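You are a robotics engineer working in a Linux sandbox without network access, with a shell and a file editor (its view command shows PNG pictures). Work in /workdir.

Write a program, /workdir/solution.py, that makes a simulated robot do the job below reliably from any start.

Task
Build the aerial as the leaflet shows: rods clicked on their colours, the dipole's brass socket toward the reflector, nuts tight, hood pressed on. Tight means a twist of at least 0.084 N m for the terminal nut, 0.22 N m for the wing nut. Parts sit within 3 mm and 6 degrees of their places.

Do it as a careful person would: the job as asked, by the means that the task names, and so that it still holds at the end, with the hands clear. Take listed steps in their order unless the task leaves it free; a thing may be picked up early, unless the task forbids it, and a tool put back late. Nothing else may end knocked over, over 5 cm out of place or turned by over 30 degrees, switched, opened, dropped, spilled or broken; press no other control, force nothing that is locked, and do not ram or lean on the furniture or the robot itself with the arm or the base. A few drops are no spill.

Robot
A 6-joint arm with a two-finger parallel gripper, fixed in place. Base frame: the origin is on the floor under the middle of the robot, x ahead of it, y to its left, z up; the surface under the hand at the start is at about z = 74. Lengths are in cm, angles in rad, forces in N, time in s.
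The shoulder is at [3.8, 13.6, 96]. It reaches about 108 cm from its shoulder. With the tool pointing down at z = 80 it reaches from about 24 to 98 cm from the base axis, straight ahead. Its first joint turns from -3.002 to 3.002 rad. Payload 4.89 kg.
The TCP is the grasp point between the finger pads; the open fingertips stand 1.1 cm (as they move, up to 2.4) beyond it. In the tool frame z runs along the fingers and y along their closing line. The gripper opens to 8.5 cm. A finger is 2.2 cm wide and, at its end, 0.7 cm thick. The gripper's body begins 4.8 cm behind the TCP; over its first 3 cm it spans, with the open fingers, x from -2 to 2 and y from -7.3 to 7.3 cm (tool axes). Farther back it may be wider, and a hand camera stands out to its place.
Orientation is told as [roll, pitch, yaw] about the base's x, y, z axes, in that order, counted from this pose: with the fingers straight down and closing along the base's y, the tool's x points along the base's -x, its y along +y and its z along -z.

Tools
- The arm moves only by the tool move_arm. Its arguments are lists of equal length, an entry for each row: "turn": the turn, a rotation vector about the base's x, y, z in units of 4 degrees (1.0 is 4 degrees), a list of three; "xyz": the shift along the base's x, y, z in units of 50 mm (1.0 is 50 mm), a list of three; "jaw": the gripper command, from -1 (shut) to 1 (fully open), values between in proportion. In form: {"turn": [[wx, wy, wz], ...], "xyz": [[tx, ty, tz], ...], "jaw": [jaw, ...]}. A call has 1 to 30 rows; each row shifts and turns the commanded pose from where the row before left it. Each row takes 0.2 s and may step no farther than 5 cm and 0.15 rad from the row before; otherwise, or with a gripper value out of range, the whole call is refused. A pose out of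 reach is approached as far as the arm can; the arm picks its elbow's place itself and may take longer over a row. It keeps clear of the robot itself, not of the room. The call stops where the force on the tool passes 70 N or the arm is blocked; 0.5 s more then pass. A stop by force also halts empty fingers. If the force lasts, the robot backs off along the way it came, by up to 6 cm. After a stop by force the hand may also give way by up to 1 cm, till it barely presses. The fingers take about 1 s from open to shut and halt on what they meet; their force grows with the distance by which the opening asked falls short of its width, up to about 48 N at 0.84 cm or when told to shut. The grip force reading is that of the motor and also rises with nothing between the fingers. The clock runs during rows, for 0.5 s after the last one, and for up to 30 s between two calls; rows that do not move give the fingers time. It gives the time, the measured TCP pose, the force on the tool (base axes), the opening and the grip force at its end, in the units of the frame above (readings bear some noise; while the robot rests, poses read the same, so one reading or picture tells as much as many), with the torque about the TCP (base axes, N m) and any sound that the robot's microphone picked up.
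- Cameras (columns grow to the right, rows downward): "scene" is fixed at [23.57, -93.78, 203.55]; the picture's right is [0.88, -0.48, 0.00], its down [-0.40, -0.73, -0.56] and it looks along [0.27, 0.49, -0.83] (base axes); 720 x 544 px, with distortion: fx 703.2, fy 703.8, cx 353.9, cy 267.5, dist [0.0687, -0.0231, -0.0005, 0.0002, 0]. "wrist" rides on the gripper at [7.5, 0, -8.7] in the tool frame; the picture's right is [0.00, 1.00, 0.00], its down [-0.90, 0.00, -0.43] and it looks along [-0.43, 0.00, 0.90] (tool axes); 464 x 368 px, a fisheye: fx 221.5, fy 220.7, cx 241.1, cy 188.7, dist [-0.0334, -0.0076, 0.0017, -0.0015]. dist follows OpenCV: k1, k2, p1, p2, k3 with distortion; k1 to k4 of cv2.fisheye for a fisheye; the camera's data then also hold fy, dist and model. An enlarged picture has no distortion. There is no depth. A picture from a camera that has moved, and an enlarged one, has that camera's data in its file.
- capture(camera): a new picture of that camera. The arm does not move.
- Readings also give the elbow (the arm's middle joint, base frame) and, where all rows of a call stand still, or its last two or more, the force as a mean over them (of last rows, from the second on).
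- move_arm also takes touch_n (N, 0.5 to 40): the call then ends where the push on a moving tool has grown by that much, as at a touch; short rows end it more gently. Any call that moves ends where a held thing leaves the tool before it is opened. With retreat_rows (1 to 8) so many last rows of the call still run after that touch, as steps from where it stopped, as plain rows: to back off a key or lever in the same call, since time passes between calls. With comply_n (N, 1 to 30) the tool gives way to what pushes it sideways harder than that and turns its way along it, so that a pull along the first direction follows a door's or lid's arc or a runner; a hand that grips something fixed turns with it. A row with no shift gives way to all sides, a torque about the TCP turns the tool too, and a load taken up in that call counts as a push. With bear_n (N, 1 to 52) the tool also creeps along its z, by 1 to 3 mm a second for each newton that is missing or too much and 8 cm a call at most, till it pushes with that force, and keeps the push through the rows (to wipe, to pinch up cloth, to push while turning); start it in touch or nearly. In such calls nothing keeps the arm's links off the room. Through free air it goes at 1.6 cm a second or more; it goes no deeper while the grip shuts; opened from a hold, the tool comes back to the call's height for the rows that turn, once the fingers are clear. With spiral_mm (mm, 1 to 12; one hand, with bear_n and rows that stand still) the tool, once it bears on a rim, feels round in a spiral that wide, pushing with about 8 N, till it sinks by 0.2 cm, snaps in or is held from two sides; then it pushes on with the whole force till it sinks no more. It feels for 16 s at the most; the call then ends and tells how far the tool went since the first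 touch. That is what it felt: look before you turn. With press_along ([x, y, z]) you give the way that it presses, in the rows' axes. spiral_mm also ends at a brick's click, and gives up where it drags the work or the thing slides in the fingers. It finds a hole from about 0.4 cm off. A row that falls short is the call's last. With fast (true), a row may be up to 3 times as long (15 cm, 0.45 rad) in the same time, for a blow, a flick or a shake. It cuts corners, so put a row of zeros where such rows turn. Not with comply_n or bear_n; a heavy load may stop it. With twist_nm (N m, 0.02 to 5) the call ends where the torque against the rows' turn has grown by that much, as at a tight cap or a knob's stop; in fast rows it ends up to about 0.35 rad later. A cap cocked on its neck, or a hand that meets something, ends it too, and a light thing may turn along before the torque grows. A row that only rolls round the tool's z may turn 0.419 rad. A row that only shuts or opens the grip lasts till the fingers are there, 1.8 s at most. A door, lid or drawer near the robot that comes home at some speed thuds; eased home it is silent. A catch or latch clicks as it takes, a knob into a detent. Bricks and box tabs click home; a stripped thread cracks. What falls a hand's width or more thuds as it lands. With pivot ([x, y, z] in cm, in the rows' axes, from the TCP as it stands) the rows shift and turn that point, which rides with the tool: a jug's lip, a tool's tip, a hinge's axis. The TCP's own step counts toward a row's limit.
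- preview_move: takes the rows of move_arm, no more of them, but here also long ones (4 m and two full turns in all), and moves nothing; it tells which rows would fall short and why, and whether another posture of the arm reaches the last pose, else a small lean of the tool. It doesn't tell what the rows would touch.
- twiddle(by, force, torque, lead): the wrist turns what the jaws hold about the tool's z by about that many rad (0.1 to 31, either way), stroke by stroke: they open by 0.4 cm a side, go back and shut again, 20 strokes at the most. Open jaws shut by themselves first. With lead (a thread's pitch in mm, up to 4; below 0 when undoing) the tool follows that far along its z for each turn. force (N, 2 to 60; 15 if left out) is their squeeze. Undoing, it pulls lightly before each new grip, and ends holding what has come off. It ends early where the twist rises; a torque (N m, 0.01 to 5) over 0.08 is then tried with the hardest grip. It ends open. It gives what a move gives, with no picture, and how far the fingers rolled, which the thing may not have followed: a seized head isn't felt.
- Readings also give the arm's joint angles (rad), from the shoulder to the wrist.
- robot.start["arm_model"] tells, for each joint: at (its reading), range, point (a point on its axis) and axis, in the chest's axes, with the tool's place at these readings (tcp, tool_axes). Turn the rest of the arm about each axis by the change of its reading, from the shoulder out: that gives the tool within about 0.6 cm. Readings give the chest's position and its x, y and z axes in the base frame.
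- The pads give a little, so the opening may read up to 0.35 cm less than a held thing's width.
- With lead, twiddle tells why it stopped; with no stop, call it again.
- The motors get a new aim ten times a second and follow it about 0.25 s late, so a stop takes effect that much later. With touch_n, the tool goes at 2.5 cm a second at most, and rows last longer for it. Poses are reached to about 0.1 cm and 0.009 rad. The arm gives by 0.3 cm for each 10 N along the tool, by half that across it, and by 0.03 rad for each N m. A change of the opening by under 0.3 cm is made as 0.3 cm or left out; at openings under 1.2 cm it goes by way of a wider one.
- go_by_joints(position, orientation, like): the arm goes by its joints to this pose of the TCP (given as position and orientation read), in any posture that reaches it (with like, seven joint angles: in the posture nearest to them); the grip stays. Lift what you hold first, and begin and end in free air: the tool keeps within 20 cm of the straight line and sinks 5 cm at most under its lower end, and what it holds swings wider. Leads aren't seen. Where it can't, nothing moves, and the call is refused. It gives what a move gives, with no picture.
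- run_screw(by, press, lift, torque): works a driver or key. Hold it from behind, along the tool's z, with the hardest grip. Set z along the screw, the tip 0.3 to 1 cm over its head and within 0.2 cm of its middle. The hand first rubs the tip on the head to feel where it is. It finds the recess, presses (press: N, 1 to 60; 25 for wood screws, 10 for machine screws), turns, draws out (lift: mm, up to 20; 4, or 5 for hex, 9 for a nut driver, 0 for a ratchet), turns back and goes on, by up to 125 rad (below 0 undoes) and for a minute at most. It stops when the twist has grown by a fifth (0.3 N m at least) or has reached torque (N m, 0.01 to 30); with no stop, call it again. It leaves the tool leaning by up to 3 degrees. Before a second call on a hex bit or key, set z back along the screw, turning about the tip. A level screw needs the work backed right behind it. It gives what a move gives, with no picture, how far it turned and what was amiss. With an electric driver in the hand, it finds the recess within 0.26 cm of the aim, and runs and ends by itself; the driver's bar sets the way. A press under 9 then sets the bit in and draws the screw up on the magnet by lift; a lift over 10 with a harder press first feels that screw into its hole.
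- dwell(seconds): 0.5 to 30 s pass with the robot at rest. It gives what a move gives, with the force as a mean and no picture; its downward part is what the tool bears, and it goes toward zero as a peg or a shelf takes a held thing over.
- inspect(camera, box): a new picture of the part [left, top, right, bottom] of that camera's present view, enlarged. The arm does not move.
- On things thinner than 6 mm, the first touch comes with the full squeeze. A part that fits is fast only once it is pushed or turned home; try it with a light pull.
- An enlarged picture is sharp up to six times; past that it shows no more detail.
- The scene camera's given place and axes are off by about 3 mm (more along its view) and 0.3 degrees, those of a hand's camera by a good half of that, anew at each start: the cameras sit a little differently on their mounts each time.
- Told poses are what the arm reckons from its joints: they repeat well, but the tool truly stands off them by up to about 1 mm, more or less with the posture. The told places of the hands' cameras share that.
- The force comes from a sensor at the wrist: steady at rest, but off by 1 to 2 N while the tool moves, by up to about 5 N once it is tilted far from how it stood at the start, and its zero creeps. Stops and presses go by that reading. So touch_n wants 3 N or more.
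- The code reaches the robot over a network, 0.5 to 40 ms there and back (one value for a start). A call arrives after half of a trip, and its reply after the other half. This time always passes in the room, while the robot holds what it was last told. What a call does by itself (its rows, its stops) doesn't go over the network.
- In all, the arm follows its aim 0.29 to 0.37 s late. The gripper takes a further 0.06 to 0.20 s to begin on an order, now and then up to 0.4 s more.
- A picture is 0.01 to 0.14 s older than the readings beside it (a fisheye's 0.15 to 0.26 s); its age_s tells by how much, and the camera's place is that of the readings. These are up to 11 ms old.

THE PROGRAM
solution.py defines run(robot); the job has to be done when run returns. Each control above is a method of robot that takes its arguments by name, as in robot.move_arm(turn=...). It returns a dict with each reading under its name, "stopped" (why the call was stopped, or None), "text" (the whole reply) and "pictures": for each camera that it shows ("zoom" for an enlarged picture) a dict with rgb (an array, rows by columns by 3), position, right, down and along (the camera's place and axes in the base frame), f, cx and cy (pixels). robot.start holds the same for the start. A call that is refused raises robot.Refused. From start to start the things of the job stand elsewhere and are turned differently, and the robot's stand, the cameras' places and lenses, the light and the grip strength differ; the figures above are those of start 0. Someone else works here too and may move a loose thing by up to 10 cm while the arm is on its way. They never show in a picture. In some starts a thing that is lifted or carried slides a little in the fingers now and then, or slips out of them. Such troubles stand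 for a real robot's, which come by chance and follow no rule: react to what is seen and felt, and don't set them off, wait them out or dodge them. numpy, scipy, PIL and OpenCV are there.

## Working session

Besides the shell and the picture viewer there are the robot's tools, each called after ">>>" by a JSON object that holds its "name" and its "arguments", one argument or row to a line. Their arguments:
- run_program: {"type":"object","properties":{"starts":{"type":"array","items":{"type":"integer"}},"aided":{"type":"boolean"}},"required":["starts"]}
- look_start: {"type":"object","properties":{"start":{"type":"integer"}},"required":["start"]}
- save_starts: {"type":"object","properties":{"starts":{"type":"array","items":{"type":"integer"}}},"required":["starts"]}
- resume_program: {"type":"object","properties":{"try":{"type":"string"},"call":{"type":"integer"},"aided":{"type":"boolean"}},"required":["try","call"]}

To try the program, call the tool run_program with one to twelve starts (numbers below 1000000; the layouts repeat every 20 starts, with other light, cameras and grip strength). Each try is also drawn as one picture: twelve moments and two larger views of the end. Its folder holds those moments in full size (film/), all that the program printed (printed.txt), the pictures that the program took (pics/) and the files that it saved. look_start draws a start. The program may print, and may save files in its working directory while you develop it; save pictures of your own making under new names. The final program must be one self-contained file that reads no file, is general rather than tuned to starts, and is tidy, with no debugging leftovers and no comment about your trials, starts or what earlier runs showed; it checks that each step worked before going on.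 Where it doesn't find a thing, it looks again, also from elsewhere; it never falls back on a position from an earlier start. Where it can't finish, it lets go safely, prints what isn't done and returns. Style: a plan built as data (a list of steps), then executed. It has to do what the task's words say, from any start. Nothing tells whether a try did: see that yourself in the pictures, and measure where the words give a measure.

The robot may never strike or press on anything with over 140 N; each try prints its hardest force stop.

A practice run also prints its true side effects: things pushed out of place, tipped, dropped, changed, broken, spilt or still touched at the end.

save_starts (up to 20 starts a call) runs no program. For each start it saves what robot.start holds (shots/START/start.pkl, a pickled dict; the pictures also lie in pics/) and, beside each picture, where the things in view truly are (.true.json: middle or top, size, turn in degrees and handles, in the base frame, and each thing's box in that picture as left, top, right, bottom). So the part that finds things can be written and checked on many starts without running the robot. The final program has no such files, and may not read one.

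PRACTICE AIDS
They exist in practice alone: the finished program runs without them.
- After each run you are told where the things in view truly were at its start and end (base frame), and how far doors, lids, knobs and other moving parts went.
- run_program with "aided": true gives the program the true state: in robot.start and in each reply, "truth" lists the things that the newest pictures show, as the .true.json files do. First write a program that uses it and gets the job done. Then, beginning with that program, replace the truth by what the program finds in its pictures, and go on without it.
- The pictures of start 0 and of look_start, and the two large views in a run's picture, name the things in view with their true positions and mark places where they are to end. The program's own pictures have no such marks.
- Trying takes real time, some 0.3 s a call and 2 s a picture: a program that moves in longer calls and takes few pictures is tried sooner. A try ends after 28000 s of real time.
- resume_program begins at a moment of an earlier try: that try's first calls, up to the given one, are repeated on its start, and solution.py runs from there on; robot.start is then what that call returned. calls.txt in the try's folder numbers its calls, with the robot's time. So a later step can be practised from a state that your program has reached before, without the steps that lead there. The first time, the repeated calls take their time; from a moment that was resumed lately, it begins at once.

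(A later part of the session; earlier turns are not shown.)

```bash
cd /workdir && cat src/70_handling.py src/65_planning.py
```

```text
# ---------------------------------------------------------------- picking up and putting down

SQUEEZE = {"hood": 0.4}
FAIR_COST = 2.5


class Hands:
    """Picks things up, carries them and puts them down."""

    def __init__(self, arm, eyes, planner):
        self.arm, self.eyes, self.planner = arm, eyes, planner

    def pick(self, thing, move):
        arm = self.arm
        arm.set_jaws(spare(move.width), 1)
        arm.travel(move.way_in[0])
        if not self.eyes.still_there(thing):
            raise Setback("the %s has moved" % thing.name)
        grip = move.way_in[1]
        arm.move(shifted(grip, unit((move.way_in[0] - grip)[:3, 3])), grip, step=0.5, touch_n=5, rest=1)
        if gap(arm.tool, grip)[0] > 0.3:
            raise self.missed(move, "the fingers met something on their way to the %s" % thing.name)
        arm.gripped = arm.set_jaws(move.width - SQUEEZE.get(thing.kind, 0.9), 3)
        if not -0.38 < arm.gripped - move.width < 0.25:
            arm.set_jaws(spare(move.width))
            raise self.missed(move, "the fingers did not close on the %s as they should" % thing.name)
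        arm.load = Load(thing, shifted(move.hold, at(inv(arm.tool), grip[:3, 3]) * [1, 0, 1]))
        arm.move(*move.way_out, step=1.5)
        arm.check_load()

    def missed(self, move, trouble):
        """Draws back from a grip that has failed, and has the planner prefer others."""
        self.planner.misses.append(move.way_in[1])
        self.arm.move(move.way_in[0])
        return Setback(trouble)

    def tool_for(self, T, height=0.0):
        """The tool's pose that has the load this high above a pose."""
        return shifted(T @ inv(self.arm.load.hold), height * Z)

    def hover(self, T, height):
        """Carries the load to this high above a pose, and makes up for how it has slid."""
        self.arm.travel(self.tool_for(T, height + 1.0))
        self.arm.load = self.arm.load._replace(hold=self.eyes.in_hand(*self.arm.load))
        self.arm.move(self.tool_for(T, height))
        self.arm.check_load()

    def let_go(self, T=None):
        """Opens the fingers, leaving the load where it is or where it will settle, and draws back."""
        arm = self.arm
        thing, hold = arm.load
        thing.pose, arm.load = arm.tool @ hold if T is None else T, None
        arm.set_jaws(spare(arm.gripped + 0.1), 3)
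        way = self.planner.way_in(arm.aim, arm.gripped + 0.1)
        arm.move(shifted(arm.aim, -3.5 * arm.aim[:3, 2]) if way is None else way[0], step=1.2)

    def put_down(self, T):
        self.hover(T, 0.8)
        self.arm.move(self.tool_for(T, -0.12), step=0.12, touch_n=3)
        self.arm.check_load()
        self.let_go(T)

    def free(self):
        """Puts down whatever the hand still holds: on a bare spot, or for want of one on what is under it."""
        arm = self.arm
        if arm.load:
            arm.move(shifted(arm.aim, 3.5 * Z), step=1.0)
            arm.check_load()
            spot = self.planner.spot_for(arm.load, arm.aim, arm.opening)
            if spot is not None:
                arm.travel(self.tool_for(spot, 2.0))
            height = lowest(arm.load.thing.shape, arm.aim @ arm.load.hold)
            arm.move(shifted(arm.aim, -(height + 1.0) * Z), step=0.15, touch_n=3)
            self.let_go()

    def put_aside(self, thing, limit=FAIR_COST, depth=0):
        """Moves a thing to a bare spot, and before it any loose part that is in its way."""
        move = self.planner.to_bench(thing, limit)
        if move is not None:
            self.pick(thing, move)
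            return self.put_down(move.target)
        hindrance = self.planner.in_the_way(thing) if depth < 2 else None
        if hindrance is None:
            raise Setback("there is no way to grip the %s" % thing.name)
        self.eyes.locate(hindrance)
        return self.put_aside(hindrance, limit, depth + 1)

    def fetch(self, thing, seat):
        """Takes a thing in a grip that suits its seat, first standing it up if need be; returns the seat turned to suit."""
        for attempt in range(6):
            self.eyes.locate(thing)
            move = self.planner.to_seat(thing, seat, attempt > 1)
            if move is not None:
                self.pick(thing, move)
                return move.target
            self.put_aside(thing, FAIR_COST + 0.5 * attempt)
        raise Setback("the %s won't stand up" % thing.name)
# ---------------------------------------------------------------- grips and moves

Pinch = namedtuple("Pinch", "frame half cost")
Grips = namedtuple("Grips", "tool width cost")
Move = namedtuple("Move", "hold width way_in way_out target")

PAD = 1.1
SPARE = 1.0
DROP = 0.15
LEAST_TIPS = {"nut": 0.72}


def flat_pinch(axis, xs, ys, zs, cost=0.0):
    """A block of a thing that the pads may squeeze along an axis."""
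    spans, axes = np.array([xs, ys, zs], float), rot(swing_onto(Y, axis))
    return [Pinch(pose(spans.mean(1), axes), np.abs((spans[:, 1] - spans[:, 0]) / 2 @ axes), cost)]


def tube_pinches(x, z, ys, ways, cost):
    """Ways to squeeze a tube that runs along y, on either side of the thing's middle."""
    return [Pinch(pose((x, s * np.mean(ys), z), rot(angle * Y) @ rot(np.pi / 2 * Z)), np.array([np.ptp(ys) / 2, 0.3, 0.05]), cost)
            for s in both(1) for angle in np.arange(ways) * np.pi / ways]


def pinches_of(kind):
    if kind.endswith("rod"):
        return (flat_pinch(X, both(1.0), both(1.1), (0.1, 1.65)) + flat_pinch(Y, both(0.85), both(1.26), (-1.05, 1.65))
                + flat_pinch(Z, both(0.85), both(1.1), (-1.2, 1.8), 0.3) + tube_pinches(0, 1.2, (1.5, 6.2), 2, 0.8))
    return {
        "reflector": flat_pinch(X, both(0.9), both(11.8), (0.05, 0.75)) + flat_pinch(Z, both(0.85), both(11.8), (0, 0.8), 0.3)
        + flat_pinch(Y, both(0.8), both(1.26), (-1.1, -0.1), 0.3),
        "wing nut": flat_pinch(Y, both(0.2), both(0.69), (0.05, 0.75)) + flat_pinch(X, both(1.85), both(0.18), (1.35, 1.45), 0.3)
        + flat_pinch(Z, both(1.0), both(0.15), (0, 1.68), 0.5),
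        "dipole": flat_pinch(X, both(2.1), both(3.5), (0.1, 1.45)) + flat_pinch(Y, both(1.9), both(3.7), (0.1, 1.45), 0.4)
        + [p for ys in ((-9, -4), (4, 9)) for p in flat_pinch(X, both(1.8), ys, (0.85, 0.95), 0.3)]
        + [p for x in both(1.5) for p in tube_pinches(x, 0.9, (4, 9), 6, 0.8)],
        "balun": flat_pinch(X, both(0.9), both(0.45), (0.3, 1.1)) + flat_pinch(Y, both(0.7), both(0.65), (0.3, 1.1))
        + flat_pinch(X, both(1.2), both(2.8), (0, 0.16), 1.0),
        "nut": flat_pinch(Y, both(0.15), both(0.66), (0.05, 1.65)) + flat_pinch(Z, both(0.45), both(0.45), (0, 1.7), 0.6),
        "hood": flat_pinch(X, both(2.1), both(3.6), (0.9, 2.8)) + flat_pinch(Y, both(2.0), both(3.7), (0.9, 2.8), 0.3)
        + flat_pinch(Z, both(2.0), both(3.6), (0, 2.9), 0.8),
    }[kind]


def pinch_grips(shape, pinch):
    """Grips on a pinch from all round its axis. Dear are those that cover little of it, leave no margin or lie off the middle."""
    width = 2 * pinch.half[1]
    patch = np.array([(x, 0, z) for x in spread(pinch.half[0], 0.2 if pinch.half[0] > 0.3 else 0.1) for z in spread(pinch.half[2], 0.1)])
    body = carry(inv(pinch.frame), np.concatenate([shape.outline, shape.skin[:, :3]]))
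    beside = body[np.abs(np.abs(body[:, 1]) - width / 2 - 1.0) < 0.92]
    tools, covers, costs = [], [], []
    for axes in rot(np.radians(np.arange(0, 360, 5.0))[:, None] * Y):
        (x, _, z), (bx, _, bz) = (patch @ axes).T, (beside @ axes).T
        sides = np.linspace(-1, 1, 11 if pinch.cost > 0.7 else 31) * (x.max() + 0.9)
        ends = z.min() + np.arange(0.2, min(np.ptp(z) + 0.9, 3), 0.2 if x.max() > 2 else 0.1)
        side, end = np.array(list(itertools.product(sides, ends))).T[..., None]
        inside = np.minimum(PAD - np.abs(x - side), end - z)
        depth, covered = inside.max(-1), np.clip(inside / 0.45, 0, 1)
        leeway = np.maximum(np.abs(bx - side) - PAD, bz - end).min(-1, initial=1)
        free = (leeway > 0.2) & (depth > 0.19)
        middles = carry(pinch.frame, covered @ patch / np.maximum(covered.sum(-1, keepdims=True), 1e-6))[free]
        tools.append((pinch.frame @ pose(np.c_[side, 0 * side, end - fingertip(width)] @ axes.T, axes))[free])
        covers.append(covered.sum(-1)[free])
        risk = sum(0.1 / (np.minimum(margin[free], 0.6) - 0.12) - 0.2 for margin in (depth, leeway))
        costs.append(0.08 * np.linalg.norm(middles - shape.middle, axis=-1) + risk)
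    tools, covers, costs = map(np.concatenate, (tools, covers, costs))
    shares = np.minimum(covers / np.minimum(covers.max(), 110), 1)
    keep = shares > 0.025
    tools = np.concatenate([tools[keep], tools[keep] @ pose(axes=rot(np.pi * Z))])
    return Grips(tools, np.full(len(tools), width), np.tile(pinch.cost + costs[keep] - 0.6 * np.log(shares[keep]), 2))


@functools.cache
def grips_of(kind):
    """All grips on a kind of thing, with the tool's pose in the thing's frame."""
    return Grips(*map(np.concatenate, zip(*(pinch_grips(SHAPES[kind], pinch) for pinch in pinches_of(kind)))))


def twins(kind, T):
    """The poses in which a thing is the same as in T."""
    count = {"nut": 12, "dipole": 1}.get(kind, 2)
    return T @ pose(axes=rot(np.arange(count)[:, None] * 2 * np.pi / count * Z))


def spare(width):
    """The opening with which the fingers go round a thing of this width."""
    return min(width + SPARE, FULL_OPENING)


def tightness(gaps, least):
    """A cost that grows as a gap shrinks, and has no bound below the least."""
    return np.where(gaps < least, np.inf, 0.12 / np.maximum(gaps, least))


def by_width(widths, function):
    """Gathers function(which, width) over the sets of grips that have the same width."""
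    result = np.zeros(len(widths))
    for width in np.unique(widths):
        result[widths == width] = function(widths == width, width)
    return result


def headroom(tools, widths):
    """How far hands stay above the bench, open or shut."""
    def lowest_ball(which, width):
        balls = np.concatenate([hand_balls(width), hand_balls(spare(width))])
        balls = balls[ConvexHull(balls[:, :3] * (1 + 0.05 * balls[:, 3:])).vertices]
        return (tools[which, 2, :3] @ balls[:, :3].T - balls[:, 3]).min(-1) + tools[which, 2, 3] - BENCH_Z
    return by_width(widths, lowest_ball)


def lean_cost(tools):
    upright = -tools[:, 2, 2]
    return np.where(upright > 0.35, 0.4 * (1 - upright) + 3 * np.maximum(0.6 - upright, 0), np.inf)


def bench_cost(T, grips):
    """The cost of the hand's lean and of its nearness to the bench, for each grip on a thing in a pose."""
    costs = lean_cost(T[:3, :3] @ grips.tool[:, :3, :3])
    some = np.isfinite(costs)
    costs[some] += 0.3 * tightness(headroom(T @ grips.tool[some], grips.width[some]) + 0.1, 0.08)
    return costs


@functools.cache
def landings_of(kind):
    """The axes with which a thing may be let go on the bench; a wing nut, which would roll on its hub, is left to tip over."""
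    return rot(np.array([0, 0.5, -0.5, 1.9, -1.9, 2.09, -2.09, np.pi])[:, None] * X) if kind == "wing nut" else rests_of(kind)


def landing_cost(kind, landing, grips):
    return bench_cost(laid(SHAPES[kind], np.zeros(3), landings_of(kind)[landing], DROP), grips)


@functools.cache
def righting_grips(kind, landing):
    """The best grips that stand a thing up after a landing: one for each side that the camera may be on."""
    grips, rest = grips_of(kind), max(rests_of(kind), key=lambda axes: axes[2] @ landings_of(kind)[landing][2])
    lying = laid(SHAPES[kind], np.zeros(3), rest)
    standing = np.flatnonzero(landings_of(kind)[:, 2, 2] > 0.8)
    costs = grips.cost + bench_cost(lying, grips) + np.min([landing_cost(kind, i, grips) for i in standing], 0)
    sides = (lying[:3, :3] @ grips.tool[:, :3, 0].T)[::2].sum(0) > 0
    best = [np.flatnonzero(sides == side)[costs[sides == side].argmin()] for side in (False, True)]
    return [(grips.tool[i], grips.width[i], costs[i]) for i in best if np.isfinite(costs[i])]


class Planner:
    """Chooses how to grip a thing, how to get it out, and where to put it down if it can't go straight to its seat."""

    def __init__(self, room):
        self.room, self.misses = room, []
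        self.dice = np.random.default_rng(2)

    def reach_cost(self, tools):
        """The cost of the arm's posture at each tool pose and a little above it."""
        angles, slack, _ = self.room.linkage.solve(tools)
        slack = np.minimum(slack, self.room.linkage.solve(shifted(tools, 5 * Z))[1])
        costs = 0.02 * angles[:, 5] ** 2 + 0.3 * (1 - np.sin(angles[:, 4])) + 4 * np.maximum(0.3 - slack, 0)
        return np.where(slack > 0.17, costs, np.inf)

    def room_cost(self, tools, widths, thing):
        """The cost of the gaps that open hands and the arm keep at these tool poses."""
        skip = (thing,)
        gaps = by_width(widths, lambda which, width: np.minimum(
            self.room.hand_gap(tools[which], spare(width), skip, bench=False),
            self.room.hand_gap(tools[which], width, skip, bench=False)))
        return tightness(gaps, 0.13) + tightness(self.room.arm_gap(tools) - 1.0, 0.2)

    def shortlist(self, costs, count):
        """The cheapest entries and a sample of the dearer ones."""
        finite = np.flatnonzero(np.isfinite(costs))
        return finite[np.argsort(costs[finite] - 0.25 * self.dice.gumbel(size=len(finite)))[:count]]

    def reachable(self, thing):
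        """The grips that the arm can bring to a thing without touching the bench, with the thing's pose for each."""
        grips = grips_of(thing.kind)
        poses = twins(thing.kind, thing.pose)[:6 if thing.kind == "nut" else 1]
        costs = np.array([grips.cost + bench_cost(T, grips) for T in poses])
        which, index = np.nonzero(np.isfinite(costs))
        tools = poses[which] @ grips.tool[index]
        costs = costs[which, index] + self.reach_cost(tools) + sum(0.8 * (stride(tools, T) < 5) for T in self.misses)
        return tools, Grips(grips.tool[index], grips.width[index], costs)

    def ways_out(self, thing, count=700):
        """Lists of poses that get a thing clear, so that it can rise freely after the last; short ones come first."""
        T, dice, found = thing.pose, self.dice, []
        ways = [[shifted(T, 3 * unit(Z + d))] for d in [0 * Z, *0.6 * ring(1, 9, 12)]]
        for length in np.linspace(1, 20 ** 0.5, count) ** 2:
            lifted = shifted(T, dice.uniform(0.55, 1.8) * Z)
            direction = rot(dice.choice([0, np.pi, *dice.uniform(-np.pi, np.pi, 4)]) * Z) @ unit(T[:3, 1] * [1, 1, 0])
            yaw = dice.choice([0, dice.uniform(-1, 1)]) * min(length / 5, 0.9)
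            ways.append([lifted, shifted(turned(lifted, yaw * Z, thing.middle()), length * direction)])
        for way in ways:
            poses = self.along(T, way, 10)
            gaps = self.room.clearance(carry(poses, thing.shape.outline), 0.0, (thing,))
            if (gaps >= np.clip(0.15 * stride(poses, T) - 0.3, min(gaps[0], 0) - 0.1, 0.4)).all():
                found.append(way)
            if len(found) >= 14:
                break
        return found

    @staticmethod
    def along(start, way, rise):
        """Closely spaced poses from a start along a way, and straight up from its end."""
        stops = [start, *way, shifted(way[-1], rise * Z)]
        return np.concatenate([start[None]] + [line(a, b, 0.7, 0.06) for a, b in zip(stops, stops[1:])])

    def clear_way(self, tool, opening, ways, skip):
        """The first of these lists of tool poses that the hand can follow and rise from; None if none."""
        for way in ways:
            tools = self.along(tool, way, 3)
            gaps = np.minimum(self.room.hand_gap(tools, opening, skip), self.room.arm_gap(tools) - 0.8)
            if gaps[1:].min() >= np.clip(gaps[0] - 0.3, 0.02, 0.25):
                return way
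        return None

    def way_in(self, tool, width):
        """Where the open hand starts from to get to a grip, or goes to when it leaves it."""
        ways = [[shifted(tool, length * unit(share * Z - (1 - share) * tool[:3, 2]))]
                for length in (3.5, 7, 12) for share in (0, 0.5, 1)]
        return self.clear_way(tool, spare(width), ways, ())

    def complete(self, thing, tools, grips, target_for, limit=np.inf):
        """The cheapest of these grips for which there are ways in and out and a target."""
        some = self.shortlist(np.where(grips.cost < limit, grips.cost, np.inf), 1500)
        if not len(some):
            return None
        costs = grips.cost[some] + self.room_cost(tools[some], grips.width[some], thing)
        costs[costs > limit] = np.inf
        ranked = [i for i in np.r_[np.argsort(costs)[:8], self.shortlist(costs, 50)] if np.isfinite(costs[i])]
        ways = self.ways_out(thing) if ranked else []
        for i in some[ranked] if ways else []:
            load, width = Load(thing, inv(grips.tool[i])), grips.width[i]
            way_in = self.way_in(tools[i], width)
            carried = (way @ inv(thing.pose) @ tools[i] for way in ways)
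            way_out = None if way_in is None else self.clear_way(tools[i], width, carried, (thing,))
            target = None if way_out is None else target_for(load, width, way_out[-1])
            if target is not None:
                self.cost = costs[some == i][0]
                return Move(load.hold, width, [way_in[0], tools[i]], list(way_out), target)
        return None

    def to_seat(self, thing, seat, may_lean):
        """A move that takes a thing to its seat, in an upright hand if it may not lean; None if there is none."""
        tools, grips = self.reachable(thing)
        upright, turned_on = grips.tool[:, 2, 2] < -0.9999, thing.kind.endswith("nut")
        costs = np.where(upright, 0, 1.5 + lean_cost(grips.tool) if may_lean and not turned_on else np.inf)
        grips = grips._replace(cost=grips.cost + costs + np.hypot(*grips.tool[:, :2, 3].T) * (4 if turned_on else 0.15))
        suited = grips.tool[:, 2, 3] - fingertip(grips.width) > LEAST_TIPS.get(thing.kind, -9)
        keep = self.shortlist(np.where(suited, grips.cost, np.inf), 60 if thing.kind == "nut" else 400)
        tools, grips = tools[keep], Grips(*(column[keep] for column in grips))
        if not len(keep):
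            return None
        seats = twins(thing.kind, seat)
        costs = np.array([self.reach_cost(T @ grips.tool) + self.room_cost(T @ grips.tool, grips.width, thing) for T in seats])

        def best_seat(load, width, start):
            i = np.abs(grips.tool - inv(load.hold)).sum((1, 2)).argmin()
            T = seats[costs[:, i].argmin()]
            return T if self.room.route(start, shifted(T @ grips.tool[i], 3 * Z), width, load) is not None else None
        return self.complete(thing, tools, grips._replace(cost=grips.cost + costs.min(0)), best_seat)

    def to_bench(self, thing, limit=np.inf):
        """A move that puts a thing on a bare spot, as nearly upright as a grip within the limit of cost allows; else None."""
        tools, grips = self.reachable(thing)
        ups = landings_of(thing.kind)[:, 2, 2]
        all_costs = np.array([grips.cost + landing_cost(thing.kind, i, grips) for i in range(len(ups))])
        for landing in np.argsort(all_costs.min(1, initial=9) - 2 * ups - 20 * np.digitize(ups, (-0.8, 0.8))):
            costs = all_costs[landing]
            spots = functools.cache(lambda: self.spots(thing, landing))
            move = self.complete(thing, tools, grips._replace(cost=costs), lambda *held: self.best_spot(*spots(), *held), limit)
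            if move is not None:
                return move
        return None if limit == np.inf else self.to_bench(thing)

    def spot_for(self, load, tool, width):
        """A bare spot for what the hand holds, with the landing that is nearest to how it hangs; None if there is none."""
        load.thing.pose = tool @ load.hold
        landing = np.argmax(landings_of(load.thing.kind)[:, 2] @ load.thing.pose[2, :3])
        return self.best_spot(*self.spots(load.thing, landing), load, width, tool)

    def spots(self, thing, landing):
        """Poses on the bench for a landing, and their costs: cheap is what is roomy, near by and handy for the next grip."""
        room, base, shape = self.room, self.room.linkage.base, thing.shape
        places = carry(room.bench.pose, [(x, y, 0) for x in spread(BENCH_HALF[0], 3) for y in spread(BENCH_HALF[1], 3)])
        radii = np.linalg.norm((places - base)[:, :2], axis=1)
        places = places[(radii > 34) & (radii < 90) & (room.inland(places) > 7)]
        axes = rot(spread(np.pi, np.pi / 6)[:, None] * Z) @ landings_of(thing.kind)[landing]
        poses = laid(shape, np.repeat(places, len(axes), 0), np.tile(axes, (len(places), 1, 1)))
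        marks = carry(poses, shape.middle + np.linspace(-1, 1, 9)[:, None] * shape.high[1] * Y).reshape(-1, 3)
        free = np.min([t.distance(marks, 12) for t in room.others(thing)] + [room.off_site(marks), room.inland(marks)], 0)
        free = free.reshape(-1, 9).min(-1) - np.linalg.norm((shape.high - shape.low)[::2]) / 2
        middles = at(poses, shape.middle)
        costs = 20 * tightness(free, 0.7) + 0.012 * np.linalg.norm(middles - thing.middle(), axis=1)
        costs += np.square((np.linalg.norm((middles - base)[:, :2], axis=1) - 56) / 35)
        some = self.shortlist(costs, 700)
        poses, costs = poses[some], costs[some]
        onward = [cost + self.reach_cost(poses @ tool) + 6 * self.room_cost(poses @ tool, np.full(len(some), width), thing)
                  for tool, width, cost in righting_grips(thing.kind, landing) if len(some)]
        return poses, costs + (np.minimum(np.min(onward, 0), 9) if onward else 0)

    def best_spot(self, poses, costs, load, width, start):
        tools = poses @ inv(load.hold)
        costs = costs + self.reach_cost(tools)
        some = self.shortlist(costs, 150)
        if not len(some):
            return None
        costs = costs[some] + 6 * self.room_cost(tools[some], np.full(len(some), width), load.thing)
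        for i in some[np.argsort(costs)[:min(np.isfinite(costs).sum(), 4)]]:
            if self.room.route(start, shifted(tools[i], 2 * Z), width, load) is not None:
                return poses[i]
        return None

    def in_the_way(self, thing):
        """A loose part whose removal would let a thing be moved; None if there is none."""
        near = [t for t in self.room.others(thing) if not t.built and t.kind not in FLAT]
        outline = carry(thing.pose, thing.shape.outline)
        near = sorted((t for t in near if t.distance(outline, 9).min() < 8), key=lambda t: t.distance(outline, 9).min())[:3]
        for group in [[t] for t in near] + [near] * (len(near) > 1):
            rest = copy.copy(self.room)
            rest.things = {name: t for name, t in self.room.things.items() if t not in group}
            if Planner(rest).to_bench(thing) is not None:
                return group[0]
        return None
```

```bash
cd /workdir && cat src/55_fitting.py
```

```text
# ---------------------------------------------------------------- finding a thing's pose

FLAT = ("jig", "leaflet", "board", "long batten", "short batten")
STEADY = ("dipole", "hood", "balun", "reflector")


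def rests_of(kind):
    """The axes with which a kind of thing can lie on the bench; upright comes first."""
    sides = np.pi * np.array({"hood": [X / 2, Y / 2], "wing nut": [X / 2, X / 1.5]}.get(kind, [Y / 2]))
    return rot([0 * X] if kind in FLAT else [0 * X, *sides, *-sides, np.pi * Y])


def laid(shape, middles, axes, lifts=0.0):
    """Poses with these axes whose middles lie over these places, and whose lowest points are at the lifts."""
    places = middles - axes @ shape.middle
    places[..., 2] = BENCH_Z + np.asarray(lifts) - (axes[..., 2, :] @ shape.hull.T).min(-1)
    return pose(places, axes)


def lowest(shape, poses):
    return (poses[..., 2, :3] @ shape.hull.T).min(-1) + poses[..., 2, 3] - BENCH_Z


class Search:
    """Breeds poses of a thing till they explain the colours in some views."""

    def __init__(self, thing, views, known, dice):
        self.kind, self.shape, self.dice = thing.kind, thing.shape, dice
        self.evidence = [Evidence(view, self.shape, known) for view in views]
        self.area = self.shape.shown.sum(1).max()

    def weigh(self, poses, samples=None):
        count = len(self.shape.skin)
        some = slice(None) if samples is None or samples >= count else self.dice.permutation(count)[:samples]
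        scale = count / min(samples or count, count)
        return sum(e.weigh(poses, some) for e in self.evidence) * scale / self.area

    def score(self, poses, samples=None):
        """The evidence for each pose, less what is unlikely in it: lying high or askew, or turned as this thing seldom is."""
        support, seen = self.weigh(poses, samples)
        askew = np.sqrt(np.maximum(1 - np.abs(poses[:, 2, :3]).max(-1) ** 2, 0))
        overturned = (self.kind in STEADY) * (poses[:, 2, 2] < 0.5)
        averted = (self.kind == "leaflet") * (np.sum(poses[:, :2, 1] * poses[:, :2, 3], -1) < 0)
        rolled = (self.kind == "reflector") * np.abs(poses[:, 2, 0] * poses[:, 2, 2])
        return support - seen * (0.03 * lowest(self.shape, poses) + 0.12 * (np.minimum(askew, 0.3) + overturned) + 0.3 * rolled + averted)

    def quality(self, T):
        """The share of what is seen of the thing that speaks for this pose, and how much is seen."""
        support, seen = self.weigh(T[None])[:, 0]
        return support / max(seen, 0.25), seen

    def seeds(self, allowed, count, lift):
        main = self.shape.skin[self.evidence[0].colour_of == 0, :3]
        places, areas = map(np.concatenate, zip(*(e.spots(lift + 1.0) for e in self.evidence)))
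        areas = areas * allowed(places)
        if not areas.any():
            return np.zeros((0, 4, 4))
        crowd = np.unique(np.round(places[:, :2] / 3), axis=0, return_inverse=True)[1].ravel()
        odds = areas / np.sqrt(np.bincount(crowd, areas)[crowd] + 1e-9)
        rests = rests_of(self.kind)
        axes = rot(self.dice.uniform(-np.pi, np.pi, (count, 1)) * Z) @ rests[self.dice.integers(len(rests), size=count)]
        anchors = main[self.dice.integers(len(main), size=count)] - self.shape.middle
        places = places[self.dice.choice(len(places), count, p=odds / odds.sum())]
        return laid(self.shape, places - 0.7 * (axes @ anchors[..., None])[..., 0], axes, lift)

    def offspring(self, poses, stride):
        n, shape, dice = len(poses), self.shape, self.dice
        sizes = stride * np.exp(dice.uniform(-2.2, 0, (n, 1)))
        halves = (shape.high - shape.low) / 2
        axes, lifts = poses[:, :3, :3], lowest(shape, poses)
        steps = axes @ (sizes * dice.normal(size=(n, 3)) * np.sqrt(halves / halves.mean()))[..., None]
        middles = at(poses, shape.middle) + steps[..., 0]
        axes = rot(sizes * dice.normal(size=(n, 1)) / shape.radius * Z) @ axes
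        leap = dice.random(n)
        if self.kind in FLAT:
            return laid(shape, middles, rot(np.pi * (leap < 0.1)[:, None] * Z) @ axes)
        levers = np.sqrt(np.square(halves).sum() - np.square(halves))
        axes = axes @ rot(1.5 * sizes * dice.normal(size=(n, 3)) / levers * (dice.random((n, 3)) < 0.3))
        flips = np.eye(3)[dice.choice(3, n, p=halves / halves.sum())] * dice.integers(1, 4, (n, 1)) * np.pi / 2
        axes = axes @ rot(flips * (leap < 0.12)[:, None])
        nearest = np.eye(3)[np.abs(axes[:, 2]).argmax(-1)] * np.sign(axes[:, 2])
        axes = rot(swing_onto((axes @ nearest[..., None])[..., 0], Z) * (leap > 0.85)[:, None]) @ axes
        tops = np.where(lifts > 2.5, 11, 3)
        lifts = lifts + 1.5 * sizes[:, 0] * dice.normal(size=n) * (dice.random(n) < 0.35)
        return laid(shape, middles, axes, np.clip(lifts, 0, tops) * (dice.random(n) > 0.1))

    def distinct(self, poses, scores, count, apart):
        """The best poses that differ from each other."""
        order = np.argsort(-scores)[:400]
        marks = carry(poses[order], self.shape.middle + np.diag(np.maximum(self.shape.high - self.shape.low, 3) / 2))
        keep, free = [], np.ones(len(order), bool)
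        while free.any() and len(keep) < count:
            keep.append(free.argmax())
            free &= np.linalg.norm(marks - marks[keep[-1]], axis=-1).max(-1) > apart
        return poses[order[keep]]

    def run(self, allowed, guesses=(), count=4000):
        """The best pose, or None where nothing of the thing's colour shows."""
        levels = [(count, 0.0)] + [(count // 4, 3.0), (count // 4, 6.0)] * (self.kind not in FLAT)
        poses = np.concatenate([self.seeds(allowed, *level) for level in levels] + [np.reshape(guesses, (-1, 4, 4))])
        if not len(poses):
            return None
        poses = np.concatenate([self.distinct(poses, self.score(poses, 120), 40, 1.2), np.reshape(guesses, (-1, 4, 4))])
        size = 0.5 + 0.1 * self.shape.radius
        for keep, stride, samples in [(20, 1.5, 150)] * 3 + [(10, 1.0, 250)] * 4 + [(4, 0.6, 500)] * 4 + [(1, 0.3, 900)] * 3:
            brood = np.repeat(poses, 120000 // samples // len(poses), 0)
            poses = np.concatenate([poses, self.offspring(brood, stride * size)])
            poses = self.distinct(poses, self.score(poses, samples) - 9 * ~allowed(at(poses, self.shape.middle)), keep, 1.2)
        return poses[0]


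def contour(shape, T, view, depth):
    """The edges of a shape that a view shows: places, unit normals in the picture, and weights."""
    eye = at(inv(T), view.eye)
    core, tangent, first, second, rounding = np.split(shape.edges, [3, 6, 9, 12], axis=1)
    sight = unit(eye - core)
    facing = np.c_[np.sum(first * sight, -1), np.sum(second * sight, -1)]
    bulge, across = unit(first + second), unit(np.cross(tangent, sight))
    across *= np.where(np.sum(across * bulge, -1) < 0, -1, 1)[:, None]
    crease = (facing > 0.08).all(-1)
    places = core + rounding * np.where(crease[:, None], bulge, across)
    lit = (np.c_[first @ T[2, :3], second @ T[2, :3]] > 0.4) & (facing > 0)
    mirror = np.array([s.colour == "metal" and not s.round for s in shape.solids])[shape.edge_solid]
    weights = np.where(mirror, np.where(lit.any(-1), 1.0, 0.15), np.where(crease, 0.25, 1.0))
    weights = np.where(shape.edge_solid < 0, 1.0, weights) * (facing.max(-1) >= 0)
    weights *= np.linalg.norm(np.cross(tangent, sight), axis=-1) * ~shape.hides(places, eye, shape.edge_solid)
    places = carry(T, places)
    pixels, distance = view.project(places)
    cells, inside = view.cells(pixels)
    weights *= inside & (distance < depth[cells] + 0.4)
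    along = unit(view.project(places + 0.01 * tangent @ T[:3, :3].T)[0] - pixels)
    keep = weights > 0.05
    return places[keep], (along[:, ::-1] * [1, -1])[keep], weights[keep]


def common_shift(strength, normals, weights, reach):
    """The shift of all edge samples together that puts most of them on edges, as an offset along each normal."""
    shifts = np.array(list(itertools.product(np.linspace(-reach, reach, 21), repeat=2)))
    shifts = shifts[np.linalg.norm(shifts, axis=1) <= reach]
    widened = maximum_filter1d(strength, 2 * int(reach / 16) + 1, axis=1)
    cells = np.round(normals @ shifts.T).astype(int) + strength.shape[1] // 2
    votes = weights @ np.take_along_axis(widened, cells, 1) * (1 - 0.3 * np.square(shifts / reach).sum(-1))
    return normals @ shifts[votes.argmax()]


def edge_offsets(view, pixels, normals, weights, reach):
    """How far along each normal the matching edge lies, in pixels, and how far that may be trusted (0 to 1)."""
    steps = np.arange(-np.ceil(reach) - 4, np.ceil(reach) + 5)
    lines = pixels[:, None] + steps[:, None] * normals[:, None]
    profile = sum(cv2.remap(view.smooth, (lines + side * (normals[:, ::-1] * [1, -1])[:, None]).astype(np.float32), None,
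                            cv2.INTER_LINEAR, borderMode=cv2.BORDER_REPLICATE) for side in (-2, 0, 2)) / 3
    slope = np.linalg.norm(profile[:, 2:] - profile[:, :-2], axis=-1)
    left, middle, right = slope[:, :-2], slope[:, 1:-1], slope[:, 2:]
    clarity = middle ** 2 / (middle ** 2 + 0.04 ** 2)
    strength = clarity * middle ** 0.3
    apart = (steps[2:-2] - common_shift(strength, normals, weights, reach)[:, None]) / max(0.6 * reach, 2.0)
    peaks = (middle >= left) & (middle >= right)
    best = (np.arange(len(pixels)), np.argmax(strength * peaks * np.exp(-np.square(apart)), -1))
    between = (right - left)[best] / np.maximum(2 * (2 * middle - left - right)[best], 1e-6)
    return steps[2:-2][best[1]] + np.clip(between, -0.5, 0.5), (clarity * peaks / (1 + np.square(2 * apart)))[best]


def nudged(T, step, centre):
    return shifted(turned(T, step[3:], centre), step[:3])


def edge_equations(shape, T, view, depth, reach):
    """Weighted rows that tie a small shift and turn of the pose, about its middle, to the edges seen (in cm)."""
    places, normals, weights = contour(shape, T, view, depth)
    if len(places) < 4:
        return np.zeros((0, 3)), np.zeros((0, 3)), np.zeros(0), np.zeros(0), np.zeros(2)
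    pixels, distance = view.project(places)
    scale = view.f / np.median(distance)
    offsets, clarity = edge_offsets(view, pixels, normals, weights, max(reach * scale, 1.0))
    planes = np.c_[normals, -np.sum(normals * (pixels - view.centre), -1) / view.f] @ view.camera[:3, :3].T
    planes *= (view.f / distance / scale)[:, None]
    trust = weights * clarity
    return places, planes, offsets / scale, trust * min(scale / 30, 1.5) ** 2, np.array([trust.sum(), weights.sum()])


def fit_edges(shape, T, views, known, freedom, reach=0.35, axes=np.eye(3)):
    """Refines a pose by the edges in some views; freedom gives how far it may shift (cm) and turn (rad) on each of the axes.

    Returns the pose and the share of its edges that were found.
    """
    depths = [cv2.erode(view.expect(known)[0], np.ones((3, 3))).ravel() for view in views]
    springs = np.kron(np.eye(2), axes) * 0.03 / freedom
    stiffness, moved = springs @ springs.T, np.zeros(6)
    for span in np.geomspace(reach, 0.05, 8):
        centre = at(T, shape.middle)
        *columns, tallies = zip(*(edge_equations(shape, T, view, depth, span) for view, depth in zip(views, depths)))
        places, planes, offsets, trust = map(np.concatenate, columns)
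        rows = np.c_[planes, np.cross(places - centre, planes)]
        step = np.linalg.solve(rows.T * trust @ rows + stiffness, rows.T * trust @ offsets - stiffness @ moved)
        T, moved = nudged(T, step, centre), moved + step
    found, shown = sum(tallies) + np.array([0, 1e-6])
    return T, found / shown


def fit_mount(jig, views, known, gains):
    """The correction of the camera's mount with which views of the jig from several sides agree; refines the jig's pose."""
    stiffness = np.diag((0.25 / np.array([2, 2, 0.07, 0.002, 0.002, 0.1, 0.2, 0.2, 0.2, 0.004, 0.004, 0.004])) ** 2)
    correction, moved = pose(), np.zeros(12)
    depths = [cv2.erode(view.expect(known)[0], np.ones((3, 3))).ravel() for view in views]
    for span in np.geomspace(1.2, 0.05, 10):
        centre, normal, right = jig.middle(), stiffness.copy(), -stiffness @ moved
        for view, depth in zip(views, depths):
            places, planes, offsets, trust, _ = edge_equations(jig.shape, jig.pose, view, depth, span)
            axes = view.tool[:3, :3]
            rows = np.c_[planes, np.cross(places - centre, planes), -planes @ axes, -np.cross(places - view.eye, planes) @ axes]
            normal, right = normal + rows.T * trust @ rows, right + rows.T * trust @ offsets
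        step = np.linalg.solve(normal, right)
        jig.pose, moved = nudged(jig.pose, step[:6], centre), moved + step
        correction = nudged(correction, step[6:], at(correction, views[0].told[:3, 3]))
        for view in views:
            view.adjust(correction, gains)
    return correction


def knurl_lead(T, views):
    """How much rougher the side of a terminal nut looks on its upper half than on its lower."""
    roughness = np.full(2, 1e-3)
    for view in views:
        eye = at(inv(T), view.eye)
        angles = np.arctan2(eye[1], eye[0]) + np.linspace(-0.9, 0.9, 37)
        for half, heights in enumerate((np.linspace(0.15, 0.6, 6), np.linspace(1.0, 1.55, 6))):
            places = np.array([np.c_[0.64 * np.cos(angles), 0.64 * np.sin(angles), np.full(37, z)] for z in heights])
            pixels = view.project(carry(T, places))[0].astype(np.float32)
            shades = np.log(cv2.remap(view.rgb, pixels, None, cv2.INTER_LINEAR)[..., 0].mean(0) + 20)
            roughness[half] += np.sort(np.abs(np.diff(shades[::2], 2)))[:-3].mean()
    return np.log(roughness[1] / roughness[0])
```

```bash
cd /workdir && cat src/60_eyes.py
```

```text
# ---------------------------------------------------------------- looking

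PLAN_AXIS = np.arange(-170.0, 171.0)
PLAN = np.stack([*np.meshgrid(PLAN_AXIS, PLAN_AXIS), np.full((len(PLAN_AXIS),) * 2, BENCH_Z)], -1)


def greenish(rgb):
    shades = np.log(rgb + 4.0)
    over_red, over_blue = shades[..., 1] - shades[..., 0], shades[..., 1] - shades[..., 2]
    return (over_red > 0.2) & (over_red < 0.75) & (over_blue > -0.03) & (over_red + 2 * over_blue > 0.38) & (rgb[..., 1] > 35)


def green_plan(picture):
    """A picture as a plan of the bench's level: 1 where it shows green, below 0 where it doesn't, 0 outside it."""
    local = carry(inv(camera_of(picture)), PLAN)
    flat = local[..., :2] / np.maximum(local[..., 2:], 1e-3)
    square = np.minimum(np.square(flat).sum(-1, keepdims=True), 1.5)
    stretch = 1 + np.polyval([*picture.get("dist", (0, 0))[1::-1], 0], square)
    pixels = np.clip(flat * stretch * picture["f"] + [picture["cx"], picture["cy"]], -9, 9999)
    green = greenish(cv2.GaussianBlur(picture["rgb"], (0, 0), 1.2)).astype(np.float32)
    return cv2.remap(1.4 * green - 0.4, pixels.astype(np.float32), None, cv2.INTER_LINEAR)


def bench_in(pictures):
    """The bench's pose, with y pointing away from the robot; None if too little of it shows."""
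    plans = np.array([green_plan(picture) for picture in pictures])
    plan = np.where(plans.max(0) > 0, plans.max(0), plans.min(0))
    best, found = 0.4, None
    for axes in rot(np.radians(np.arange(-180.0, 0))[:, None] * Z):
        places = PLAN @ axes.T
        askew = cv2.remap(plan, (places[..., :2] - PLAN_AXIS[0]).astype(np.float32), None, cv2.INTER_LINEAR)
        cover = cv2.blur(askew, tuple(int(n) for n in 2 * BENCH_HALF), borderType=cv2.BORDER_CONSTANT)
        if cover.max() > best:
            best, found = cover.max(), pose(places.reshape(-1, 3)[cover.argmax()], axes)
    if found is not None and inv(found)[1, 3] > 0:
        found = found @ pose(axes=rot(np.pi * Z))
    return found


SIGHTS = unit([(-0.09, 0.45, 1), (-0.58, 0, 1), (-0.09, -0.45, 1)])
SURVEY_FLOOR = 102.5
FOUND = 0.2
LEVEL = (0.5, 0.5, 0.005, 0.001, 0.001, 0.05)
FLUSH = (0.5, 0.5, 0.002, 0.001, 0.001, 0.1)
NUDGED = (0.1, 0.1, 0.005, 0.003, 0.003, 0.01)
PINCHED = (0.02, 0.05, 0.002, 0.0005, 0.002, 0.0005)
SLID = (0.1, 0.05, 0.1, 0.0005, 0.05, 0.0005)
LOOSE = (0.3, 0.3, 0.3, 0.15, 0.15, 0.15)


class Eyes:
    """Finds things with the wrist camera and keeps their poses in the room up to date."""

    def __init__(self, robot, arm, room):
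        self.robot, self.arm, self.room = robot, arm, room
        self.lens = robot.start["pictures"]["wrist"]
        self.mount = inv(arm.tool) @ camera_of(self.lens)
        self.correction, self.gains = pose(), np.ones(3)
        self.dice = np.random.default_rng(1)

    def known(self, *skip):
        return [self.room.bench] + self.room.others(*skip)

    def view(self, target, radius):
        """An enlarged picture of what lies within a radius of the target."""
        local = at(inv(self.arm.tool @ self.mount), target)
        angle = np.arctan2(np.hypot(*local[:2]), local[2])
        angle *= 1 + np.polyval([*self.lens["dist"][::-1], 0], angle ** 2)
        half = np.clip(self.lens["f"] * np.arctan(radius / np.linalg.norm(local)), 39, 130)
        middle = np.array([self.lens["cx"], self.lens["cy"]]) + self.lens["f"] * angle * unit(local[:2])
        middle = np.clip(middle, half, np.array(self.lens["rgb"].shape[1::-1]) - half)
        reply = self.robot.inspect(camera="wrist", box=np.r_[middle - half, middle + half].tolist())
        view = View(reply["pictures"]["zoom"], self.arm.tool, self.arm.opening)
        view.adjust(self.correction, self.gains)
        return view

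    def stances(self, target, sights, yaws, tilts, distances):
        """Sets of tool poses, each set with one orientation, that have the target in these sights; and how awkward each is."""
        outward = target - self.room.linkage.base
        yaw, tilt, distance = np.array(list(itertools.product(yaws, np.radians(tilts), distances))).T[..., None]
        azimuth = np.arctan2(outward[1], outward[0])
        axes = rot(azimuth * Z) @ rot(-tilt * Y) @ rot(yaw * Z) @ TOOL_DOWN
        places = target - (distance[..., None] * sights + self.mount[:3, 3]) @ np.swapaxes(axes, 1, 2)
        return pose(places, axes[:, None]), (0.1 * np.abs(yaw - yaws[0]) + 0.4 * np.abs(tilt) + 0.6 * np.log(distance))[:, 0]

    def find_bench(self):
        picture = self.robot.start["pictures"]["scene"]
        for _ in range(3):
            self.room.bench.pose = bench_in([picture])
            if self.room.bench.pose is not None:
                return picture
            inward = unit((self.room.linkage.base - self.arm.aim[:3, 3]) * [1, 1, 0])
            self.arm.move(shifted(self.arm.aim, 5 * inward + 8 * Z), rest=2)
            picture = self.robot.capture(camera="scene")["pictures"]["scene"]
        raise Setback("the bench is not to be seen")

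    def overview(self, yaw):
        """Views of the whole bench, taken from above everything on it."""
        targets = [(x, -18, 0) for x in np.linspace(-50, 50, 5)] + [(x, 14, 0) for x in np.linspace(50, -50, 5)]
        targets = carry(self.room.bench.pose, targets)
        first = np.linalg.norm(targets - self.arm.aim[:3, 3], axis=1).argmin()
        views, balls = [], hand_balls(FULL_OPENING)
        self.arm.spread()
        self.arm.travel(self.room.raised(self.arm.aim, SURVEY_FLOOR - BENCH_Z, FULL_OPENING, None))
        for target in np.roll(targets, -first, 0):
            tools, costs = self.stances(target, unit([(-0.14, 0, 1)]), [yaw, 0.0], range(-20, 50, 10), (42, 48, 56))
            tools = tools[:, 0]
            high = (carry(tools, balls[:, :3])[..., 2] - balls[:, 3]).min(-1) > SURVEY_FLOOR
            costs[~high | (self.room.gap(tools, FULL_OPENING) < 2.5)] = np.inf
            if np.isfinite(costs.min()):
                self.arm.travel(tools[costs.argmin()])
                views.append(self.view(target, 26))
        return views

    def begin(self):
        """Finds the bench, the light and the things; returns the views that show them."""
        scene = self.find_bench()
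        views = self.overview(0.0)
        refined = bench_in([scene] + [view.picture for view in views])
        self.room.bench.pose = self.room.bench.pose if refined is None else refined
        pixels = np.concatenate([view.small[self.room.inland(view.floor()) > 2] for view in views])
        self.gains = BENCH_GREEN / np.median(pixels[greenish(pixels)], 0)
        for view in views:
            view.adjust(self.correction, self.gains)
        self.identify(views)
        return views

    def survey(self):
        """Looks over the whole bench again, with the camera turned another way."""
        self.identify(self.overview(self.dice.uniform(-1.2, 1.2)))

    def search(self, thing, views):
        return Search(thing, views, self.known(thing), self.dice)

    def gone(self, thing, views):
        quality, seen = self.search(thing, views).quality(thing.pose)
        return seen > 0.6 and quality < 0

    def identify(self, views):
        """Seeks each thing that has no pose yet or is no longer where it was; doubtful finds get a second search."""
        loose = [t for t in self.room.things.values() if not t.built]
        for thing in [t for t in loose if t.pose is not None and self.gone(t, views)]:
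            thing.pose = None
        sought = [t for t in loose if t.pose is None]
        for _ in range(2):
            doubtful = []
            for thing in sought:
                search = self.search(thing, views)
                guesses, thing.pose = thing.guesses(), None
                T = search.run(lambda places: self.room.may_hold(thing, places) & thing.possible(places), guesses)
                quality, seen = (0, 0) if T is None else search.quality(T)
                if quality > FOUND and seen > 0.4:
                    thing.pose = self.aligned(thing, T, views) if thing.kind in FLAT else T
                doubtful += [thing] * int(quality < 0.5)
            sought = doubtful
        for thing in [t for t in sought if t.pose is None]:
            thing.missed.clear()

    def aligned(self, thing, T, views):
        """Draws the pose of a flat thing onto its edges. The leaflet's print misleads, so it is tried from several places."""
        if thing.kind == "leaflet":
            fits = [fit_edges(thing.shape, T @ pose(step * Y), views, self.known(), LEVEL, 1.5) for step in np.arange(-4.5, 2, 1.5)]
            T = max(fits, key=lambda fit: fit[1])[0]
        return fit_edges(thing.shape, T, views, self.known(), LEVEL, 0.8)[0]

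    def calibrate(self, earlier):
        """Sees the jig from several sides, which gives its pose and how the camera sits; then corrects the earlier views."""
        jig, views = self.room.things["jig"], []
        for yaw, x in ((-1.6, 14.0), (0.0, 2.0), (1.6, 8.0)):
            target = at(jig.pose, (x, 0, BOOM_TOP))
            tools, costs = self.stances(target, SIGHTS, [yaw, 0.7 * yaw, 0.4 * yaw], (0, 15, 30), (19, 24))
            costs[self.room.gap(tools, FULL_OPENING).min(-1) < 2.5] = np.inf
            for tool in tools[costs.argmin()] if np.isfinite(costs.min()) else []:
                self.arm.travel(tool)
                views += [self.view(target, 10), self.view(target, 5)]
        self.correction = fit_mount(jig, views, self.known(jig), self.gains)
        for view in earlier:
            view.adjust(self.correction, self.gains)
        for thing in self.room.others(jig):
            freedom = LEVEL if thing.kind in FLAT else LOOSE
            thing.pose = fit_edges(thing.shape, thing.pose, earlier, self.known(thing), freedom, 0.6)[0]

    def viewpoints(self, thing, yaw):
        """Three tool poses from which as much as may be of a thing shows; None if the hand can't get near."""
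        target, shape = thing.middle(), thing.shape
        yaws = wrap(yaw + np.radians([0, 45, -45, 90, -90, 135, -135]))
        tools, costs = self.stances(target, SIGHTS, yaws, (0, 15, 30, 45), (21, 26, 33))
        marks = carry(thing.pose, shape.skin[self.dice.permutation(len(shape.skin))[:50], :3]) + 0.2 * Z
        near = [t for t in self.room.others(thing) if t.distance(target[None], 20)[0] < 20]
        best, chosen = np.inf, None
        for i in np.argsort(costs):
            if costs[i] < best and self.room.gap(tools[i], FULL_OPENING).min() > 2.2:
                hidden = [np.any([t.shape.hides(carry(inv(t.pose), marks), at(inv(t.pose), eye)) for t in near], 0)
                          for eye in at(tools[i], self.mount[:3, 3])]
                best, chosen = min((best, chosen), (costs[i] + 1.5 * np.mean(hidden), i), key=lambda pair: pair[0])
        return None if chosen is None else tools[chosen]

    def follow(self, things, views):
        """Seeks near by those of the things that the views show to have moved."""
        for thing in [t for t in things if not t.built and t.pose is not None and self.gone(t, views)]:
            search, before = self.search(thing, views), thing.middle()
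            T = search.run(lambda places: np.linalg.norm(places - before, axis=-1) < 14 + thing.shape.radius)
            thing.pose = T if T is not None and search.quality(T)[0] > FOUND + 0.1 else None

    def study(self, thing, yaw=0.0):
        """Measures a thing's pose from close by; tells whether it was there to be measured."""
        before, wide, close = thing.middle(), [], []
        self.arm.spread()
        tools = self.viewpoints(thing, yaw)
        if tools is None:
            return thing.lose()
        for tool in tools if gap(self.arm.aim, tools[0])[0] < gap(self.arm.aim, tools[-1])[0] else tools[::-1]:
            self.arm.travel(tool)
            wide.append(self.view(before, max(11, thing.shape.radius + 2)))
            close.append(self.view(before, min(thing.shape.radius + 1.6, 4.8)))
        self.follow([thing] + self.room.others(thing), wide)
        if thing.pose is None or np.linalg.norm(thing.middle() - before) > 1.5:
            return False
        views = close + wide if thing.shape.radius > 4 else close
        search = self.search(thing, views)
        T = search.run(lambda places: np.linalg.norm(places - before, axis=-1) < 3 + 0.3 * thing.shape.radius, [thing.pose], 2000)
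        T, edges = self.settled(thing, *fit_edges(thing.shape, T, views, self.known(thing), LOOSE), views)
        thing.pose = self.right_way_round(thing, T, search, close)
        if search.quality(thing.pose)[0] < FOUND or edges < 0.25:
            return thing.lose()
        return np.linalg.norm(thing.middle() - before) < 1.5

    def settled(self, thing, T, edges, views):
        """The pose laid flat on the bench, where that fits the edges about as well and clashes with nothing."""
        upward = T[:3, :3] @ max(rests_of(thing.kind)[:, 2], key=lambda up: up @ T[2, :3])
        swing = swing_onto(upward, Z)
        flat = laid(thing.shape, at(T, thing.shape.middle), rot(swing) @ T[:3, :3])
        flat, share = fit_edges(thing.shape, flat, views, self.known(thing), FLUSH, 0.2 + 1.5 * np.linalg.norm(swing))
        free = self.room.clearance(carry(flat, thing.shape.outline), 0.0, (thing,), bench=False) > -0.1
        return (flat, share) if free and share > 0.85 * edges else (T, edges)

    def locate(self, thing):
        """Measures a thing's pose, seeking it over the whole bench if need be."""
        for attempt in range(6):
            if thing.pose is None:
                self.survey()
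            if thing.pose is not None and self.study(thing, self.dice.uniform(-1.5, 1.5) * (attempt > 1)):
                return
        raise Setback("the %s is not to be found" % thing.name)

    def still_there(self, thing):
        """Whether a picture of what lies before the fingers agrees with a thing's pose."""
        views = [self.view(self.focus(thing, thing.pose), min(thing.shape.radius + 1.5, 5))]
        T, edges = fit_edges(thing.shape, thing.pose, views, self.known(thing), NUDGED, 0.4, views[0].camera[:3, :3])
        quality, seen = self.search(thing, views).quality(T)
        moved = np.linalg.norm(at(T, thing.shape.middle) - thing.middle())
        return seen < 0.15 or (quality > 0 and edges > 0.2 and moved < 0.35)

    def in_hand(self, thing, hold):
        """How a thing sits in the fingers: as supposed but for a small sideways error, unless it has clearly slid."""
        tool, shape, known = self.arm.tool, thing.shape, self.known(thing)
        views = [self.view(self.focus(thing, tool @ hold), min(shape.radius + 1.5, 5))]
        near, share = fit_edges(shape, tool @ hold, views, known, PINCHED, 0.15, tool[:3, :3])
        far, better = max((fit_edges(shape, tool @ hold, views, known, SLID, reach, tool[:3, :3]) for reach in (0.5, 1.2)),
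                          key=lambda fit: fit[1])
        self.last = near, share, far, better
        return inv(tool) @ (far if better > share + 0.22 else near)

    def focus(self, thing, T):
        """The point of a thing's length that is nearest to the fingers."""
        along = at(inv(T), self.arm.tool[:3, 3])[1]
        return at(T, thing.shape.middle + Y * np.clip(along, *both(max(thing.shape.high[1] - 4, 0))))

    @staticmethod
    def right_way_round(thing, T, search, views):
        """Tells apart the poses of a thing that have almost the same outline."""
        if thing.kind == "dipole":
            twins = np.array([T, T @ pose(axes=rot(np.pi * Z))])
            return twins[search.weigh(twins)[0].argmax()]
        if thing.kind == "nut":
            T = turned(T, np.pi * T[:3, 0], at(T, thing.shape.middle)) if knurl_lead(T, views) < 0 else T
            level = unit(np.cross(Z, T[:3, 2])) if abs(T[2, 2]) < 0.95 else T[:3, 1]
            return pose(T[:3, 3], np.c_[np.cross(level, T[:3, 2]), level, T[:3, 2]])
        return T
```

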